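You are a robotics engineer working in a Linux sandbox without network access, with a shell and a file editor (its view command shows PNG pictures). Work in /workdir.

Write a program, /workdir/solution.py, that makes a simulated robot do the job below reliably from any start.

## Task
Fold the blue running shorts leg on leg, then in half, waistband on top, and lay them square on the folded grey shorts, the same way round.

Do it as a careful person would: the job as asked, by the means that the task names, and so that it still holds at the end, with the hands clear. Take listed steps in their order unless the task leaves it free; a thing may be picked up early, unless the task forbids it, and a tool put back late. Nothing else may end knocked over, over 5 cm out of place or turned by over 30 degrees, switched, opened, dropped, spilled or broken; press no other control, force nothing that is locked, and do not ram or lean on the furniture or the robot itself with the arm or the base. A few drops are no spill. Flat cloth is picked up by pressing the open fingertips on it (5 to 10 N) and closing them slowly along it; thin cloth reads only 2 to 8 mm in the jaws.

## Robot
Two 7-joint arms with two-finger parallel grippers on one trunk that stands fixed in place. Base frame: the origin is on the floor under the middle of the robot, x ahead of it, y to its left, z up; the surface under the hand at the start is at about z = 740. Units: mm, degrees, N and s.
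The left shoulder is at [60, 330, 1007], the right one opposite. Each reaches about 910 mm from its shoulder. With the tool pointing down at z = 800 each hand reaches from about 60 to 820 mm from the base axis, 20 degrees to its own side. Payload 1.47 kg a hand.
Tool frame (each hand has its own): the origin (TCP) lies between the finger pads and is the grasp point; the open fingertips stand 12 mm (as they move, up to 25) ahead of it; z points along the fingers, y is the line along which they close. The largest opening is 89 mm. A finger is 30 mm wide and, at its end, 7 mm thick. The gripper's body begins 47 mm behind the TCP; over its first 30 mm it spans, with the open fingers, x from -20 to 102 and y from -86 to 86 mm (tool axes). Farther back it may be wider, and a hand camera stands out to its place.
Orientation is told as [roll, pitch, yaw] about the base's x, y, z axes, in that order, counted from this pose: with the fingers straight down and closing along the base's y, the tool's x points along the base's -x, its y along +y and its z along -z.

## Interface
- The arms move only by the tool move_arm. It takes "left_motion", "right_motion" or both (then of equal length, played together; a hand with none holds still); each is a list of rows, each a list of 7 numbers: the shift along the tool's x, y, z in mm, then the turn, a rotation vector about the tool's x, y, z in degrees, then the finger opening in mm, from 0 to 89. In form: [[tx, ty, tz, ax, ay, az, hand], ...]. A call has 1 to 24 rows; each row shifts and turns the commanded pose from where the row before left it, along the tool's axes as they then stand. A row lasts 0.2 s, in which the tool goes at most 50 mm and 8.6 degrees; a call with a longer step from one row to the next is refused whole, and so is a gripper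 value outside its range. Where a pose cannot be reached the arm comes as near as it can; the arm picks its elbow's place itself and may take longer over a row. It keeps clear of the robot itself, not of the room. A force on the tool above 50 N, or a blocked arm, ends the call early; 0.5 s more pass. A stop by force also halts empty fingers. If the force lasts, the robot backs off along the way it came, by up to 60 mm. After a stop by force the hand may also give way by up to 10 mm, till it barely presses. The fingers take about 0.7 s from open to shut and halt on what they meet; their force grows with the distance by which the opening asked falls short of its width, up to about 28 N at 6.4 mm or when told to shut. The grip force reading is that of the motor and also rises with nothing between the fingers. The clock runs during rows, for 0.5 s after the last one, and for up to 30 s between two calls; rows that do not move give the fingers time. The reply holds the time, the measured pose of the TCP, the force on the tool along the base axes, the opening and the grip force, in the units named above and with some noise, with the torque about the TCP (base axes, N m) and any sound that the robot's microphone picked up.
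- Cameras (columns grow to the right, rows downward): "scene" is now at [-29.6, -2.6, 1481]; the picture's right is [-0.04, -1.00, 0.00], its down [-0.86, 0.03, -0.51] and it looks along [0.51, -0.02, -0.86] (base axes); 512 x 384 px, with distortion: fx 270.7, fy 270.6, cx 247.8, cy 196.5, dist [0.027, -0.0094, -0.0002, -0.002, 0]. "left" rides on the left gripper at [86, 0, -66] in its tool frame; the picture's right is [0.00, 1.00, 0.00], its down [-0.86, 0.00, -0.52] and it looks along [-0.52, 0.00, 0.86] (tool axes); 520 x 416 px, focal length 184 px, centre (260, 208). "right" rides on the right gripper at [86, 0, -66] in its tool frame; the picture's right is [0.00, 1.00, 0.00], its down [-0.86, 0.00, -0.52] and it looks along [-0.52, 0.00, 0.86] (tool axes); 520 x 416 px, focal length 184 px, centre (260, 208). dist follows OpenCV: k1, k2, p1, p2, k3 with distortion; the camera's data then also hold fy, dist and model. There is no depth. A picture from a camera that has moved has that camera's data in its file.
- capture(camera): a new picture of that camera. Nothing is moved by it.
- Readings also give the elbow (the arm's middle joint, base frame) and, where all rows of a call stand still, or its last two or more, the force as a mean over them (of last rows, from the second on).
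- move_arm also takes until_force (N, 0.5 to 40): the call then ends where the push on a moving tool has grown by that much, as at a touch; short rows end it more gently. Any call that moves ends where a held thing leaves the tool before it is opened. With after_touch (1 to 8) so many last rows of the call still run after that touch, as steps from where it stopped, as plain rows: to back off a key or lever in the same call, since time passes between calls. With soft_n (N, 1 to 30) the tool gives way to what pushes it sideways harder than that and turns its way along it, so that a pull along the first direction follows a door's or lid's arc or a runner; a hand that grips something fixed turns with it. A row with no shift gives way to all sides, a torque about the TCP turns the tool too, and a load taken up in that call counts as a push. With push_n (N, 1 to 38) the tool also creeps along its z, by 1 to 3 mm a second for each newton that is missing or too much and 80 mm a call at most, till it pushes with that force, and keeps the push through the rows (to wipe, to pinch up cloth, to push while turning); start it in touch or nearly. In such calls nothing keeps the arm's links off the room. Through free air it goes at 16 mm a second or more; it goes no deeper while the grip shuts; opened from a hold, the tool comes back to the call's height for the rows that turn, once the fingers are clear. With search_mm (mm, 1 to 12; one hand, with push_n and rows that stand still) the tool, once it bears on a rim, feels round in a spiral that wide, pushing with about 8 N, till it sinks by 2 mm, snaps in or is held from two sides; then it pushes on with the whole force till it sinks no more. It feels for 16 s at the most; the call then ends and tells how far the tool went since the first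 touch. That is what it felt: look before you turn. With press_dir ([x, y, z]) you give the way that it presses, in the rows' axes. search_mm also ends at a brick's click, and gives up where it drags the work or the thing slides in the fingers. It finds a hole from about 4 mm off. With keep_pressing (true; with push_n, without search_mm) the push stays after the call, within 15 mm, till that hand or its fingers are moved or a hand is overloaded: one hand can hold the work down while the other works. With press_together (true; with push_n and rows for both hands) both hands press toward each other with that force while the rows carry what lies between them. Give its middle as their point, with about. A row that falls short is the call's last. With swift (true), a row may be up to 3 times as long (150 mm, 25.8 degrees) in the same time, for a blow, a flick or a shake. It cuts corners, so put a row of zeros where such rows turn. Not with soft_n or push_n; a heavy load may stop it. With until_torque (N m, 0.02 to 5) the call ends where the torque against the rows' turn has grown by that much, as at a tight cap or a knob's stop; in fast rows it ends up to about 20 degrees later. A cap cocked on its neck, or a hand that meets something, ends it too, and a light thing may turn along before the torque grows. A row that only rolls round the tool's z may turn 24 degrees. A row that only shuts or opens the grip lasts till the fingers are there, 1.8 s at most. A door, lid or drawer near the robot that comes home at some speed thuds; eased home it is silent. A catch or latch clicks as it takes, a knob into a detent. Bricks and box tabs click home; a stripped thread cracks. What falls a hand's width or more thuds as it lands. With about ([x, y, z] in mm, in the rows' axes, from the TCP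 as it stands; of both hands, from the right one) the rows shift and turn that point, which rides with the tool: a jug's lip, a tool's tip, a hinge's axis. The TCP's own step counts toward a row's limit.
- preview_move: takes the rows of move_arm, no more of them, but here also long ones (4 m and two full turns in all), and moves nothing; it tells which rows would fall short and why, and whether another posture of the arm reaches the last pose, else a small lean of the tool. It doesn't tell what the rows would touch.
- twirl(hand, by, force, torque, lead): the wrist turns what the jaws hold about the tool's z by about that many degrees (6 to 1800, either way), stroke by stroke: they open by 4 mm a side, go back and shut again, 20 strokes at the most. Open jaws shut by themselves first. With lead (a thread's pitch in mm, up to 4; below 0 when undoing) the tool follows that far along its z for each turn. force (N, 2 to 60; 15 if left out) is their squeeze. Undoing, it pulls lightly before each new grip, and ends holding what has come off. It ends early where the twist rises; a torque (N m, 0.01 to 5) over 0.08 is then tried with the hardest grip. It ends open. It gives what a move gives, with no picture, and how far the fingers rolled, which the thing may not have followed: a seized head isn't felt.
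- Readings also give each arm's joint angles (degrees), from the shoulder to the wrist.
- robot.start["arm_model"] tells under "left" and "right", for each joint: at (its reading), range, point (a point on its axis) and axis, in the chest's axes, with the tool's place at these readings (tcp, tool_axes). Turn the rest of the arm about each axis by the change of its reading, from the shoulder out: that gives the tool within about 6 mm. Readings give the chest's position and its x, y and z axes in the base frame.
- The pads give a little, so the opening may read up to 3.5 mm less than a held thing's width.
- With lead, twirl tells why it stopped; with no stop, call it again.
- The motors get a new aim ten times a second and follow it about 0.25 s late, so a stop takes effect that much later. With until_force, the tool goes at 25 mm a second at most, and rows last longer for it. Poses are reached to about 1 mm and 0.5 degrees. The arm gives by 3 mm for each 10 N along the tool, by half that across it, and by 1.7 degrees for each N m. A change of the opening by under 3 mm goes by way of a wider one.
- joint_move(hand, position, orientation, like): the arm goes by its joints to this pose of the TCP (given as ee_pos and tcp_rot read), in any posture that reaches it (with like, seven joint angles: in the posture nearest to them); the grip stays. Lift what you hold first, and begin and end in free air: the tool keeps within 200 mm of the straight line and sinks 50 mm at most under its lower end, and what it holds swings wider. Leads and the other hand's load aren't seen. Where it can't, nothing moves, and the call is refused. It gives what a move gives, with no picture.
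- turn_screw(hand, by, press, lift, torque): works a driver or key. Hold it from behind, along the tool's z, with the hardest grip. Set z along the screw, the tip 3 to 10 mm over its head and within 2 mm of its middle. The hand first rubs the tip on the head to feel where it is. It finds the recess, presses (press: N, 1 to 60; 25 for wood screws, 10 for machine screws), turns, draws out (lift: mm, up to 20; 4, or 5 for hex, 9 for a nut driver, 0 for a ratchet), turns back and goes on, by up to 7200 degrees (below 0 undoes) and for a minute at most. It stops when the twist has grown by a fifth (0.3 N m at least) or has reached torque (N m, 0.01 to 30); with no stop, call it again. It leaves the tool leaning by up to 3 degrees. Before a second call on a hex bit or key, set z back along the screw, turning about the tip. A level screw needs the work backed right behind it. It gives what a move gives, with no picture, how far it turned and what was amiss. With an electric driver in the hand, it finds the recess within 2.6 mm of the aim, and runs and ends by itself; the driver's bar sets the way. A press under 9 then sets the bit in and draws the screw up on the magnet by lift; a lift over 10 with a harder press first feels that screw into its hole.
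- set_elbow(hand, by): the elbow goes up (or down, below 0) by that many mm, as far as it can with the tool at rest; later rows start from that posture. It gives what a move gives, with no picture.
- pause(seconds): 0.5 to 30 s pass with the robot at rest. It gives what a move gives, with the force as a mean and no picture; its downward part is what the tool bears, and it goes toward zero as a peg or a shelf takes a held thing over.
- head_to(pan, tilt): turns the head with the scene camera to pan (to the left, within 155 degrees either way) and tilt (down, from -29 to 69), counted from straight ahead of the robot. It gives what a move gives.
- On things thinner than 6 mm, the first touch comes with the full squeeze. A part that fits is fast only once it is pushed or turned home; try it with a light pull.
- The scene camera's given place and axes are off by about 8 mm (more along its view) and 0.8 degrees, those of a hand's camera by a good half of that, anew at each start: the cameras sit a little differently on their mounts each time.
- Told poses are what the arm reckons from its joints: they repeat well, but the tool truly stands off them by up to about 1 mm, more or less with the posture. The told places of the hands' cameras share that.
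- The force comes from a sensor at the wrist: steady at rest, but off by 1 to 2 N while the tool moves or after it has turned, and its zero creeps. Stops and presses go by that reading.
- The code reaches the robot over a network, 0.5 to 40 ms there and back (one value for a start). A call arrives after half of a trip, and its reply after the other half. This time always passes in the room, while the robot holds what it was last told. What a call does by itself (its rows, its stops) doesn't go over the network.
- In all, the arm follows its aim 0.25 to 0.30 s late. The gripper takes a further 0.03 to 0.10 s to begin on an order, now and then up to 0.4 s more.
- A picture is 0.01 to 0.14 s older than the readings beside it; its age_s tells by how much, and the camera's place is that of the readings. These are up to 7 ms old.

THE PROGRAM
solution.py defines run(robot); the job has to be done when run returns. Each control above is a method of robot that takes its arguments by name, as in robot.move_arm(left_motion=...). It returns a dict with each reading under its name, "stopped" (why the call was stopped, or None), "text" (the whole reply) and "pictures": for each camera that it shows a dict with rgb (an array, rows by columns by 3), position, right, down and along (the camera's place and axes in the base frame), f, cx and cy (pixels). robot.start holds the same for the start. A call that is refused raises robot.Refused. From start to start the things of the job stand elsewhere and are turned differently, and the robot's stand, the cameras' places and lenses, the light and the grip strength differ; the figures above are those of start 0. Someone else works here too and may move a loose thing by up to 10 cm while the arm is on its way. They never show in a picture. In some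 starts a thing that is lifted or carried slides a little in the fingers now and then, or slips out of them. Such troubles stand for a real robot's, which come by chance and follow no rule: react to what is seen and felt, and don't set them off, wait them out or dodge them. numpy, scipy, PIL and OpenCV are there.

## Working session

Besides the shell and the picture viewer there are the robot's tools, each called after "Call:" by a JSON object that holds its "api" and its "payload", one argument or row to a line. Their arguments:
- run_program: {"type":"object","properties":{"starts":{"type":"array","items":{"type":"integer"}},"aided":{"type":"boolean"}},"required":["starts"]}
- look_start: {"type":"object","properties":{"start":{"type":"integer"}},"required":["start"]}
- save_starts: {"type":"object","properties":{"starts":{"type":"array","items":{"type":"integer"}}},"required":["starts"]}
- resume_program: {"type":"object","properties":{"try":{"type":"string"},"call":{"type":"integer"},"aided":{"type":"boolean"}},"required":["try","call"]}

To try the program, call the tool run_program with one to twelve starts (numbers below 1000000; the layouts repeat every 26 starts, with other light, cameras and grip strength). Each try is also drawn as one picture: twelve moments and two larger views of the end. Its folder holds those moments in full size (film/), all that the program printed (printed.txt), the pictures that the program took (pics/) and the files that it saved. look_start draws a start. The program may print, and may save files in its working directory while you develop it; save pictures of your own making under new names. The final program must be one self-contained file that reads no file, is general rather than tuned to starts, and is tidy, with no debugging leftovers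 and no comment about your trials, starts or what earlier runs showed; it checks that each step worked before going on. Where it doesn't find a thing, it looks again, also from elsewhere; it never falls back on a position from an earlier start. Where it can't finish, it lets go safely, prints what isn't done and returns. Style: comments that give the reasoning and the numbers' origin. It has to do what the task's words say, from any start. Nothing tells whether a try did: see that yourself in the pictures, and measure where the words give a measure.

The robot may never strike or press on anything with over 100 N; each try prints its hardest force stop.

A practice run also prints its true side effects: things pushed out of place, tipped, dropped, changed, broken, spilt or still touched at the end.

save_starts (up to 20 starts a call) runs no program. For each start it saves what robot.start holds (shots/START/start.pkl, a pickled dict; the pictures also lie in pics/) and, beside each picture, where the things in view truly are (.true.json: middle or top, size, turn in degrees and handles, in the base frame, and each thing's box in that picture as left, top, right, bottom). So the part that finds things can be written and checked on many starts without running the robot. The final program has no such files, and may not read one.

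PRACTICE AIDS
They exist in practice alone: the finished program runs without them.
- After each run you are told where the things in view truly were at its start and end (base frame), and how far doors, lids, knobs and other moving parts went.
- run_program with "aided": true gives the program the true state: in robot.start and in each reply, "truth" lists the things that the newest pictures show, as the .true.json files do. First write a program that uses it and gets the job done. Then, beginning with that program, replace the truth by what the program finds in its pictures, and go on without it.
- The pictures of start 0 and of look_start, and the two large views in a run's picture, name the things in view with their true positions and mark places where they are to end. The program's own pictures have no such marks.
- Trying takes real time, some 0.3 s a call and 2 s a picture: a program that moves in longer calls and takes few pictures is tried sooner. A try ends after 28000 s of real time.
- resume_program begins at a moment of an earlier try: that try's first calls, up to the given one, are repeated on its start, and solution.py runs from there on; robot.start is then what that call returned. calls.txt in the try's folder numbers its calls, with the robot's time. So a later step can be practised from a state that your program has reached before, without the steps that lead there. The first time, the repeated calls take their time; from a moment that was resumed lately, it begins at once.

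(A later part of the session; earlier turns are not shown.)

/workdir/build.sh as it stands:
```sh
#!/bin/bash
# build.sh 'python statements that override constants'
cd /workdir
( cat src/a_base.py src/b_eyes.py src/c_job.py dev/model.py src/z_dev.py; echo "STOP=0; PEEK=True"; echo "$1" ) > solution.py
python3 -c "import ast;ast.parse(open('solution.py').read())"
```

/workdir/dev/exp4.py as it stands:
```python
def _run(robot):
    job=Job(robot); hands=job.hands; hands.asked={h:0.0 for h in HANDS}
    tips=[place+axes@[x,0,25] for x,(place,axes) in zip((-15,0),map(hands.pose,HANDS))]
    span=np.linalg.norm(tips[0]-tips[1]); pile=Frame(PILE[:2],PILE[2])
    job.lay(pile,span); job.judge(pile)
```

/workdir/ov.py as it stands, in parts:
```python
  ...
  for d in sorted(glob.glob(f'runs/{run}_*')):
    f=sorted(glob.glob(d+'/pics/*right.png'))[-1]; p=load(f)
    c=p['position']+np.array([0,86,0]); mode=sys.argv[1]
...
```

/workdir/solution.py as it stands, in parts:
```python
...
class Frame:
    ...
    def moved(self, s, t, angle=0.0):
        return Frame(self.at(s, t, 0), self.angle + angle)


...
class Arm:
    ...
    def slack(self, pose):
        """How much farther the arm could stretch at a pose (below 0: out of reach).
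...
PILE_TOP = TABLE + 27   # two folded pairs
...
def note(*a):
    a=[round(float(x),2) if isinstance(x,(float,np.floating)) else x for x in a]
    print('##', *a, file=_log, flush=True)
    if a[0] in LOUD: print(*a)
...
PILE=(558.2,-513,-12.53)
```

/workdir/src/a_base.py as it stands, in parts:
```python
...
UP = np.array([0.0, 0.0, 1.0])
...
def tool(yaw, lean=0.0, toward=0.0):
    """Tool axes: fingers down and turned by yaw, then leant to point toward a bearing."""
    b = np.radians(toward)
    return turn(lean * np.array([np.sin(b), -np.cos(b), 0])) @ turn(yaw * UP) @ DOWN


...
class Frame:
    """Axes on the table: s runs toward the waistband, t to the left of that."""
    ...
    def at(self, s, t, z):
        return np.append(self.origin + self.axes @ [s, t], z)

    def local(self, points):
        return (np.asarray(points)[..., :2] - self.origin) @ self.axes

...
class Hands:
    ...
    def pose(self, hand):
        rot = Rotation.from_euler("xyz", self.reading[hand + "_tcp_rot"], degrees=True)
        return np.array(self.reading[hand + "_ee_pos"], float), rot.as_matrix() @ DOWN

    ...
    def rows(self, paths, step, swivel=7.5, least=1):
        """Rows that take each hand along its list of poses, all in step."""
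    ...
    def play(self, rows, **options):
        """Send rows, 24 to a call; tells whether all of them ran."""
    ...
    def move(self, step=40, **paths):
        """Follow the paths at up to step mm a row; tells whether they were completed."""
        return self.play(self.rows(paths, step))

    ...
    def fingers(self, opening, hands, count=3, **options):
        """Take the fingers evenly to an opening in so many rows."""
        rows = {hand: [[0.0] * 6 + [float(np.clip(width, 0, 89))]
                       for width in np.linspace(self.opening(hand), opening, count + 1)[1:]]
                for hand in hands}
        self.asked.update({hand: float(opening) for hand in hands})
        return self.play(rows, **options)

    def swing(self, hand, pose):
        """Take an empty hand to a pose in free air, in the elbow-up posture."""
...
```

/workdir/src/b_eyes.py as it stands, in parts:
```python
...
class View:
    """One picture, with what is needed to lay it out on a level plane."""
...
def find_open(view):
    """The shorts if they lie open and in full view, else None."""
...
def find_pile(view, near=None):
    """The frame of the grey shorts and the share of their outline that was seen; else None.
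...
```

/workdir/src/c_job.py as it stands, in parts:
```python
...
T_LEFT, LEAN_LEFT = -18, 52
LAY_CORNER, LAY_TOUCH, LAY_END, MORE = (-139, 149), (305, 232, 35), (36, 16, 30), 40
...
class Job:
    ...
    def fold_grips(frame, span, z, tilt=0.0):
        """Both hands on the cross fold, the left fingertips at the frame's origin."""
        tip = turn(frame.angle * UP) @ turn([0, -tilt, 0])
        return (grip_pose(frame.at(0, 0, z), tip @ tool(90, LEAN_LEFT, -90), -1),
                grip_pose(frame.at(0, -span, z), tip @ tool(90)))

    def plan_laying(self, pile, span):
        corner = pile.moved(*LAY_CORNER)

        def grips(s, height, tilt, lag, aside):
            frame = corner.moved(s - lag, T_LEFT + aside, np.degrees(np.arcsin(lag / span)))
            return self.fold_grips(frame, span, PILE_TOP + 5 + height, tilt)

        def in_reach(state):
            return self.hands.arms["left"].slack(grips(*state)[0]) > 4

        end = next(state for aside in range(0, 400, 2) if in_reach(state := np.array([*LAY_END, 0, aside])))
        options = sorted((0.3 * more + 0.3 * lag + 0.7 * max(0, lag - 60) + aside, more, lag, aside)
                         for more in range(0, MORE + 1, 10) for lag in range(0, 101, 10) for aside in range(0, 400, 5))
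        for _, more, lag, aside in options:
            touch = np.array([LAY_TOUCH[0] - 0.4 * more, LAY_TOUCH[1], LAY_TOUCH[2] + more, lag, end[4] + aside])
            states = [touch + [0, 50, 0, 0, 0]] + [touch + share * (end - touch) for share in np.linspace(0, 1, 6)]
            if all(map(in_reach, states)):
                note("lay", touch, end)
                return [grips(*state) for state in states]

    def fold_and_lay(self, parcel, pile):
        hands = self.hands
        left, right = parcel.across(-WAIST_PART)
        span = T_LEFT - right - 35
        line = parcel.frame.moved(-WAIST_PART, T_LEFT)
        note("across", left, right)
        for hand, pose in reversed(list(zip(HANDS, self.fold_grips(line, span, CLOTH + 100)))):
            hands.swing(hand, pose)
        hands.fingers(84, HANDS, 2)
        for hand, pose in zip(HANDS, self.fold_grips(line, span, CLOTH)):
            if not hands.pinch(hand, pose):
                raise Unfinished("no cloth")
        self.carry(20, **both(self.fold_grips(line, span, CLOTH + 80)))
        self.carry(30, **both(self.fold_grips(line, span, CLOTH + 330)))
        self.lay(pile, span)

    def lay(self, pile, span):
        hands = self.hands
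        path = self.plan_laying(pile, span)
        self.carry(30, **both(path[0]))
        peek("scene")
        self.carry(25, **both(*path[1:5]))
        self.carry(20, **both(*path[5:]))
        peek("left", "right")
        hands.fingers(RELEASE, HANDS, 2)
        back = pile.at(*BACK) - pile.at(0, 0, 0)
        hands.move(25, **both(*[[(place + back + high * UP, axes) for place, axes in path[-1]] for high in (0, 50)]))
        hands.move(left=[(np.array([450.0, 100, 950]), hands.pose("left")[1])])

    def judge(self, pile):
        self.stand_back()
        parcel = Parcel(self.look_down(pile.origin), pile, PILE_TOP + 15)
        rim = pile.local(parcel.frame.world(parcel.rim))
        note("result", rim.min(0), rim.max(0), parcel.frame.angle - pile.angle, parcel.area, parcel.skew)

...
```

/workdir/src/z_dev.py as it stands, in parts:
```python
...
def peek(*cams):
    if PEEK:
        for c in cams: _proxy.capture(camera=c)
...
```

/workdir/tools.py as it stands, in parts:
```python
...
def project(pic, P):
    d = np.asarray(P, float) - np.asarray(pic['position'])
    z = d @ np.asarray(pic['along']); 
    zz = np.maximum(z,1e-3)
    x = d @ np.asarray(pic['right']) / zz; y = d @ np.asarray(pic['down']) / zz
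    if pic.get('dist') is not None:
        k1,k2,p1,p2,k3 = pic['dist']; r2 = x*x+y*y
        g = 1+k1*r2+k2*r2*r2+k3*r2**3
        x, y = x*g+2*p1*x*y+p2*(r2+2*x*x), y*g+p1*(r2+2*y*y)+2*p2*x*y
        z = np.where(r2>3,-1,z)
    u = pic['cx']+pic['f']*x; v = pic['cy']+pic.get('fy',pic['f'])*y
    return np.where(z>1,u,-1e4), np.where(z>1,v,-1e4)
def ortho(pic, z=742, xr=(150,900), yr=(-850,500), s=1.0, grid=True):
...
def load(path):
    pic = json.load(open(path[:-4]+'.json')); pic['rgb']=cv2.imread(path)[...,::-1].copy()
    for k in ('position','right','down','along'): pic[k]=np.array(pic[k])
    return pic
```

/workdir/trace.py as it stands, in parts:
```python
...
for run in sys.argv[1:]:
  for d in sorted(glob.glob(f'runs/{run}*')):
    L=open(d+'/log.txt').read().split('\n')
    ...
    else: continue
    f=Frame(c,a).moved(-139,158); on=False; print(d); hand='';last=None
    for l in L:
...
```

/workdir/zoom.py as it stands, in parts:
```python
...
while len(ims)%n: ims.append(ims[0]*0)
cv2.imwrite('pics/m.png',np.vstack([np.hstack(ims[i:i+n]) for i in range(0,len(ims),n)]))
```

```bash
cd /workdir && grep "## lay" runs/020_start54/log.txt; python3 trace.py 020 | cut -c1-190; cat > fin.py <<'E'
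# fin.py RUN.. : top view and side view of the end
import sys,glob,cv2,numpy as np
from tools import *
ims=[]
for run in sys.argv[1:]:
  for d in sorted(glob.glob(f'runs/{run}*')):
    p=load(sorted(glob.glob(d+'/pics/*right.png'))[-1]); c=p['position']+np.array([0,86,0])
    im=ortho(p,785,(int(c[0])-190,int(c[0])+190),(int(c[1])-190,int(c[1])+190),1,False)
    im=np.clip(255*(im/np.percentile(im,90)*.8)**.75,0,255).astype('u1').copy()
    cv2.putText(im,d[5:],(4,16),0,0.55,(0,255,255),2)
    f=cv2.imread(sorted(glob.glob(d+'/film/*.png'))[-1])[:,53:587]
    b=(f[...,0].astype(int)-f[...,2]>25); ys,xs=np.nonzero(b); y,x=int(np.median(ys)),int(np.median(xs))
    f=np.pad(f,((80,80),(80,80),(0,0)))[y+80-45:y+80+55,x+80-63:x+80+64]
    f=cv2.resize(f,(380,300),interpolation=cv2.INTER_CUBIC); f=np.clip(255*(f/np.percentile(f,90)*.8)**.75,0,255).astype('u1')
    ims.append(np.vstack([im,f]))
n=min(len(ims),4)
while len(ims)%n: ims.append(ims[0]*0)
cv2.imwrite('pics/m.png',np.vstack([np.hstack(ims[i:i+n]) for i in range(0,len(ims),n)]))
E
python3 fin.py 019_start54 020
```

```text
## lay [289. 232.  75.  80.  30.] [36 16 30  0  0]
runs/020_start54
    l(212,9,284) r(288,-195,283) | hemU(311,-250,104) hemL(338,-242,92) wL(281,-138,61) wU(329,-129,86) neck(286,33,86) top 299
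    l(106,-8,102) r(135,-226,103) | hemU(234,-268,-11) hemL(260,-256,-6) wL(277,-136,1) wU(293,-144,8) neck(235,26,-22) top 132
    l(37,-20,16) r(35,-237,17) | hemU(209,-283,1) hemL(228,-276,10) wL(262,-160,2) wU(259,-179,20) neck(242,10,12) top 53
    l(37,-20,15) r(34,-237,16) | hemU(209,-283,1) hemL(228,-277,8) wL(262,-160,2) wU(260,-177,16) neck(243,11,12) top 46
    l(8,-20,110) r(6,-237,110) | hemU(209,-283,1) hemL(228,-277,9) wL(262,-160,2) wU(260,-178,16) neck(242,11,13) top 42
   END hemU(209,-283,1) hemL(228,-277,9) wL(262,-160,2) wU(260,-178,16) neck(242,11,13) top 42
```

View /workdir/pics/m.png

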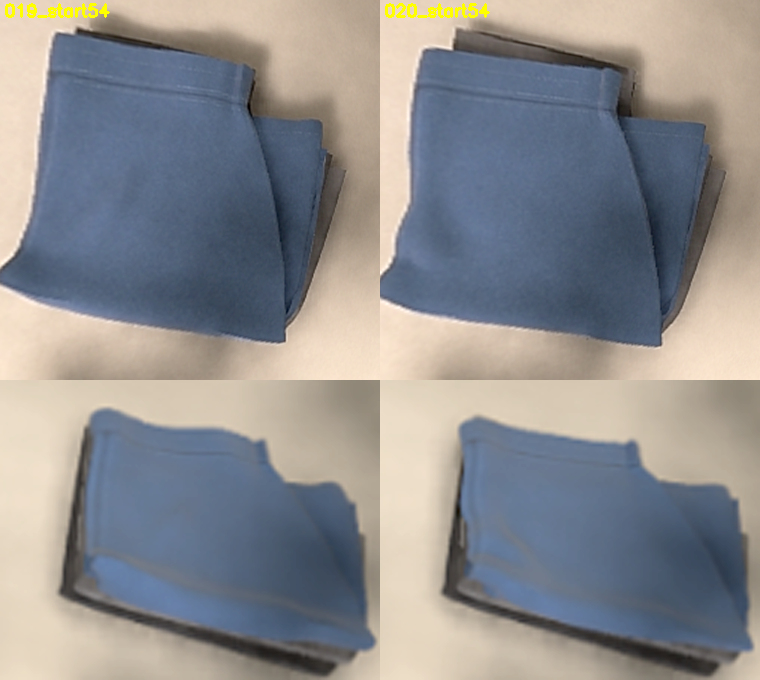

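```bash
cd /workdir && python3 - <<'E'
p='src/c_job.py'; s=open(p).read()
a=s.index("    def plan_laying"); b=s.index("    def fold_and_lay")
new='''    def plan_laying(self, pile, span):
        corner, arm = pile.moved(*LAY_CORNER), self.hands.arms["left"]

        def grips(s, height, tilt, lag=0, aside=0):
            frame = corner.moved(s - lag, T_LEFT + aside, np.degrees(np.arcsin(lag / span)))
            return self.fold_grips(frame, span, PILE_TOP + 5 + height, tilt)

        short = -arm.slack(grips(*LAY[1], TILT)[0])
        more = np.clip(0.6 * short, 0, MORE)
        path = []
        for s, height in LAY:
            tilt = TILT + more * min(1, height / 190)
            options = sorted((lag + 1.3 * aside, lag, aside)
                             for lag in range(0, int(min(0.5 * height, 105)), 5) for aside in range(0, 400, 4))
            lag, aside = next(option[1:] for option in options
                              if arm.slack(grips(s, height, tilt, *option[1:])[0]) > 3)
            note("lay", s, height, tilt, lag, aside)
            path.append(grips(s, height, tilt, lag, aside))
        return path

'''
s=s[:a]+new+s[b:]
import re
s=re.sub(r"LAY_CORNER, .*\n","LAY_CORNER, TILT, MORE = (-141, 149), 30, 45\nLAY = [(300, 280), (300, 232), (250, 190), (195, 145), (135, 100), (80, 55), (36, 16)]\n",s)
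open(p,'w').write(s)
E
./build.sh "$(cat dev/exp4.py; echo "PILE=(558.2,-513,-12.53)")"; sed -i 's/self.carry(25, \*\*both(\*path\[1:5\]))/[self.carry(25, **both(pair)) for pair in path[1:5]]/' solution.py
```

```text
(no output)
```

Call:
{"api": "resume_program", "payload": {
  "try": "019_start54",
  "call": 61,
  "aided": true
}}

```text
start 54: the program ran to its end; ended at 129 s after 18 calls; force stops 0; side effects: none; picture: runs/021_start54/film.png
truly, at the start (base frame, mm): blue running shorts middle [503.0, 10.0, 743.0], its own corners (two of the hem, then the upper outer ends) [[254.0, 319.0, 746.0], [276.0, -315.0, 746.0], [751.0, -180.0, 747.0], [737.0, 212.0, 751.0]], the middle of its top edge [745.0, 18.0, 742.0], 100% lying open; folded grey shorts middle [557.0, -519.0, 764.0], turned -102.0 degrees; folded black shorts middle [553.0, -512.0, 748.0], turned -105.0 degrees
truly, at the end (base frame, mm): blue running shorts middle [543.0, -491.0, 781.0], its own corners (two of the hem, then the upper outer ends) [[592.0, -670.0, 773.0], [616.0, -666.0, 778.0], [681.0, -559.0, 774.0], [670.0, -573.0, 791.0]], the middle of its top edge [697.0, -386.0, 790.0], 30% lying open; folded grey shorts middle [557.0, -519.0, 764.0], turned -102.0 degrees; folded black shorts middle [553.0, -512.0, 748.0], turned -105.0 degrees
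result [-142. -144.] [128. 160.] 2.76 71660.0 -1.33
```

```bash
cd /workdir && grep "## lay" runs/021_start54/log.txt | cut -c7- | tr '\n' ';'; python3 trace.py 021 | cut -c1-190; python3 fin.py 020 021
```

```text
 300 280 75.0 100 20; 300 232 75.0 100 16; 250 190 75.0 65 0; 195 145 64.34 5 0; 135 100 53.68 0 0; 80 55 43.03 0 0; 36 16 33.79 0 0;runs/021_start54
    l(199,-3,281) r(297,-197,282) | hemU(326,-246,102) hemL(350,-237,90) wL(279,-145,59) wU(328,-127,84) neck(265,27,81) top 297
    l(200,-3,232) r(298,-200,232) | hemU(327,-249,52) hemL(354,-239,41) wL(292,-140,9) wU(339,-126,36) neck(277,31,35) top 248
    l(185,-22,191) r(247,-230,191) | hemU(273,-281,11) hemL(298,-276,0) wL(286,-147,-17) wU(312,-158,0) neck(240,13,0) top 206
    l(189,-22,145) r(191,-239,145) | hemU(224,-286,-31) hemL(269,-267,-29) wL(295,-145,-14) wU(311,-159,-8) neck(235,13,11) top 166
    l(134,-20,100) r(132,-238,100) | hemU(238,-280,-31) hemL(267,-267,-29) wL(294,-148,-10) wU(308,-160,-5) neck(232,13,15) top 126
    l(35,-20,16) r(35,-237,17) | hemU(205,-298,1) hemL(227,-290,7) wL(268,-170,2) wU(260,-188,22) neck(248,1,18) top 51
    l(34,-20,16) r(34,-237,16) | hemU(205,-298,1) hemL(227,-290,6) wL(269,-171,2) wU(261,-187,19) neck(248,1,18) top 42
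    l(5,-19,110) r(3,-238,111) | hemU(205,-298,1) hemL(227,-290,6) wL(269,-171,2) wU(261,-187,19) neck(248,1,18) top 36
   END hemU(205,-298,1) hemL(227,-290,6) wL(269,-171,2) wU(261,-187,19) neck(248,1,18) top 36
```

View /workdir/pics/m.png

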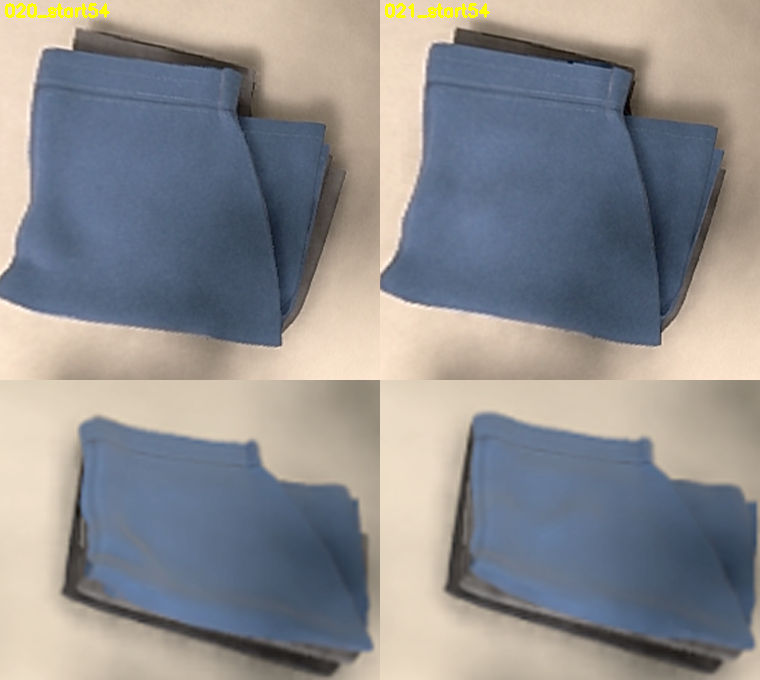

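```bash
cd /workdir && tail -4 runs/021_start54/calls.txt | cut -c1-100; cat > dev/exp5.py <<'E'
def _run(robot):
    job=Job(robot); hands=job.hands; pile=Frame(PILE[:2],PILE[2]); corner=pile.moved(-139,158)
    for (s,t),(ds,dt),yaw,op,F in NUDGES:
        axes=tool(pile.angle+yaw)
        hands.swing('right',(corner.at(s,t,PILE_TOP+70),axes)); hands.fingers(op,['right'],2)
        hands.play(hands.rows({'right':[(corner.at(s,t,PILE_TOP+5),axes)]},10),until_force=2)
        p=hands.pose('right')[0]
        hands.play(hands.rows({'right':[(p,axes),(p,axes),(p+corner.at(ds,dt,0)-corner.at(0,0,0),axes)]},5),push_n=F)
        peek('right')
        hands.move(right=[(hands.pose('right')[0]+50*UP,axes)])
    job.judge(pile)
E
sed -i 's/on=False; print(d)/on=not any(l.startswith("## lay") for l in L); print(d)/' trace.py
./build.sh "$(cat dev/exp5.py; echo "PILE=(558.2,-513,-12.53); NUDGES=[((215,-50),(25,-8),0,50,4)]")"
```

```text
76 124.9 s joint_move
77 127.7 s move_arm
78 129.1 s joint_move
79 129.1 s capture
```

Call:
{"api": "resume_program", "payload": {
  "try": "021_start54",
  "call": 79,
  "aided": true
}}

```text
start 54: the program ran to its end; ended at 153 s after 13 calls; force stops 0; side effects: none; picture: runs/022_start54/film.png
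truly, at the start (base frame, mm): blue running shorts middle [503.0, 10.0, 743.0], its own corners (two of the hem, then the upper outer ends) [[254.0, 319.0, 746.0], [276.0, -315.0, 746.0], [751.0, -180.0, 747.0], [737.0, 212.0, 751.0]], the middle of its top edge [745.0, 18.0, 742.0], 100% lying open; folded grey shorts middle [557.0, -519.0, 764.0], turned -102.0 degrees; folded black shorts middle [553.0, -512.0, 748.0], turned -105.0 degrees
truly, at the end (base frame, mm): blue running shorts middle [547.0, -492.0, 781.0], its own corners (two of the hem, then the upper outer ends) [[592.0, -670.0, 773.0], [616.0, -667.0, 778.0], [682.0, -560.0, 773.0], [676.0, -579.0, 784.0]], the middle of its top edge [704.0, -393.0, 785.0], 30% lying open; folded grey shorts middle [558.0, -519.0, 764.0], turned -102.0 degrees; folded black shorts middle [553.0, -512.0, 748.0], turned -105.0 degrees
result [-134. -144.] [132. 162.] 0.87 71616.0 -0.23
```

```bash
cd /workdir && grep "force\|push_n" runs/022_start54/log.txt | cut -c1-150; python3 trace.py 022 | cut -c1-190; python3 fin.py 021 022
```

```text
4 move_arm  until_force=2 6s t 139.8 r [657, -424, 804] [0, 0, -13] F[0.0, 0.1, 1.5] o49.6 q[-13, 36, 5, 94, -4, 50, -174] stopped in row 5 (right han
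5 move_arm  push_n=4 10s t 141.9 r [678, -436, 802] [0, 0, -12] F[-2.7, 1.6, 3.7] o49.6 q[-13, 41, 5, 86, -4, 54, -175] 
runs/022_start54
    r(215,-46,143) | hemU(204,-299,1) hemL(226,-290,6) wL(268,-172,2) wU(260,-188,19) neck(247,1,18) top 36
    r(216,-44,7) | hemU(204,-299,1) hemL(226,-290,6) wL(268,-172,2) wU(260,-188,19) neck(246,1,13) top 36
    r(239,-52,5) | hemU(204,-299,1) hemL(227,-291,6) wL(269,-172,1) wU(268,-193,12) neck(258,-7,10) top 41
    r(240,-53,54) | hemU(204,-299,1) hemL(227,-291,6) wL(269,-172,1) wU(267,-192,12) neck(256,-4,13) top 39
   END hemU(204,-299,1) hemL(227,-291,6) wL(269,-172,1) wU(267,-192,12) neck(256,-4,13) top 39
```

View /workdir/pics/m.png

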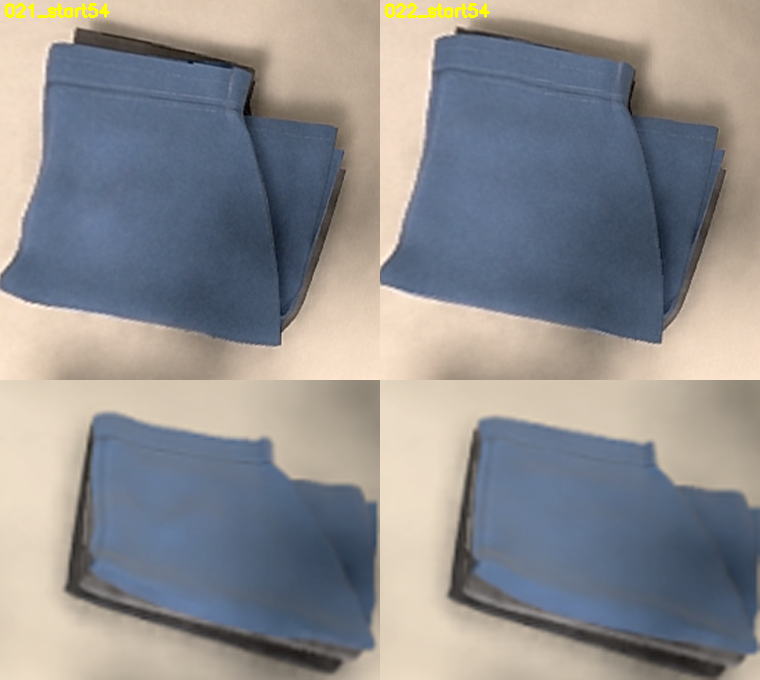

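```bash
cd /workdir && cat > /tmp/t2.py <<'E'
import glob,time,os,re
exec(open('src/a_base.py').read()); exec(open('src/b_eyes.py').read())
from tools import load
np.set_printoptions(precision=1,suppress=True)
def view(f,thr=None):
    p=load(f); axes=np.array([p[n] for n in ("right","down","along")])
    v=View(p,p['position'],axes,0,None).blueness
    return View(p,p['position'],axes,np.median(v[v>.22])-.28,None)
for d in sorted(glob.glob('runs/019*')+glob.glob('runs/013*')+glob.glob('runs/014*68')):
    fs=[f for f in sorted(glob.glob(d+'/pics/*scene.png')) if '000_' not in f]
    if len(fs)<4: continue
    t=time.time(); a=find_pile(view(fs[1])); out=[d[5:],a[0].origin,round(a[0].angle,1),round(a[1],2),round(float(a[2]),2),'%.1fs'%(time.time()-t)]
    for f in fs[2:]:
        b=find_pile(view(f),a[0]); out+=['|',a[0].local(b[0].origin),round(b[0].angle-a[0].angle,1),round(b[1],2),round(float(b[2]),2)]
    o=find_open(view(fs[0])); out+=['| open',round(o.length),round(o.hem_half),round(o.waist_half),round(o.symmetry,2)]
    print(*out)
E
PYTHONPATH=. python3 /tmp/t2.py; grep -h "## parcel" runs/019*/log.txt runs/014*/log.txt
```

```text
## parcel [742.9 117.6] 2.87 478.0 310.0 122116.0 1.51
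## parcel [747.3 111.3] 2.66 475.98 303.63 120856.0 1.7
## parcel [741.5 122.4] 4.35 482.0 304.0 118344.0 2.03
## parcel [749.5 117.8] 4.16 482.38 300.02 118076.0 3.55
## parcel [748.6 121.5] 3.47 476.74 304.37 119128.0 2.1
## parcel [751.2 117.5] 2.52 478.03 310.67 122544.0 1.81
## parcel [750.2 119.9] 3.36 485.41 301.21 118856.0 2.22
## parcel [751.9 118. ] 2.83 481.21 301.47 119268.0 1.75
## parcel [741.5 116.8] 4.06 482.74 309.78 123636.0 1.54Traceback (most recent call last):
  File "/tmp/t2.py", line 2, in <module>
    exec(open('src/a_base.py').read()); exec(open('src/b_eyes.py').read())
    ~~~~^^^^^^^^^^^^^^^^^^^^^^^^^^^^^^
  File "<string>", line 5, in <module>
ModuleNotFoundError: No module named 'cv2'
```

```bash
cd /workdir && echo $PYTHONPATH; sed -i '1i import sys; sys.path.insert(0,"/workdir")' /tmp/t2.py; python3 /tmp/t2.py
```

```text
013_start19 [ 497.4 -577.3] 6.4 0.98 0.59 0.7s | [-0.2 -0. ] -0.1 0.98 0.6 | [-0.2 -0.1] -0.1 0.98 0.61 | open 465 306 184 0.96
013_start5 [ 415.2 -564.3] 13.1 0.94 0.47 0.7s | [-1.6 -0.5] 1.1 0.99 0.42 | [-1.5 -0.4] 1.1 0.99 0.43 | open 487 319 192 0.99
013_start8 [ 410.  -406.5] 2.8 1.0 0.48 0.7s | [-1.5  0.2] -0.9 1.0 0.49 | [-1.6  0.2] -1.0 1.0 0.49 | open 482 313 191 0.98
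014_start68 [ 478.2 -490.5] -8.5 1.0 0.54 0.7s | [0.2 0.1] -0.1 0.99 0.54 | [-0.6  0.1] -0.2 1.0 0.55 | open 473 311 187 0.98
019_start102 [ 485.  -556.3] -4.6 0.99 0.51 0.7s | [-0.2 -0.2] -0.1 0.99 0.51 | [-0.  0.] -0.1 0.99 0.51 | open 477 310 189 0.98
019_start108 [ 431.8 -498.1] 14.3 0.99 0.54 0.7s | [-0.  0.] -0.2 0.99 0.55 | [-0. -0.] -0.1 0.99 0.57 | open 476 309 186 0.97
019_start110 [ 524.2 -510.7] -1.5 1.0 0.45 0.7s | [-0.5  0. ] -0.3 1.0 0.47 | [-0.6  0. ] -0.2 1.0 0.47 | open 479 312 190 0.98
019_start116 [ 537.4 -486.6] -2.8 0.99 0.56 0.7s | [ 0.1 -0.1] -0.0 0.99 0.57 | [ 0.1 -0.1] -0.1 0.99 0.59 | open 462 305 184 0.98
019_start121 [ 394.6 -510.1] 6.9 1.0 0.52 0.7s | [0.1 0.2] -0.1 0.98 0.5 | [-0. -0.] -0.0 1.0 0.51 | open 477 315 189 0.98
019_start45 [ 517.4 -603.2] 5.5 1.0 0.45 0.7s | [-0.2 -0.1] -0.0 1.0 0.46 | [-0.1  0.3] -0.1 1.0 0.43 | open 486 315 192 0.97
019_start54 [ 536.8 -497.6] -13.0 0.99 0.56 0.7s | [ 0.2 -0.1] 0.1 0.99 0.56 | [-0.  -0.1] -0.0 0.99 0.54 | open 464 306 184 0.99
```

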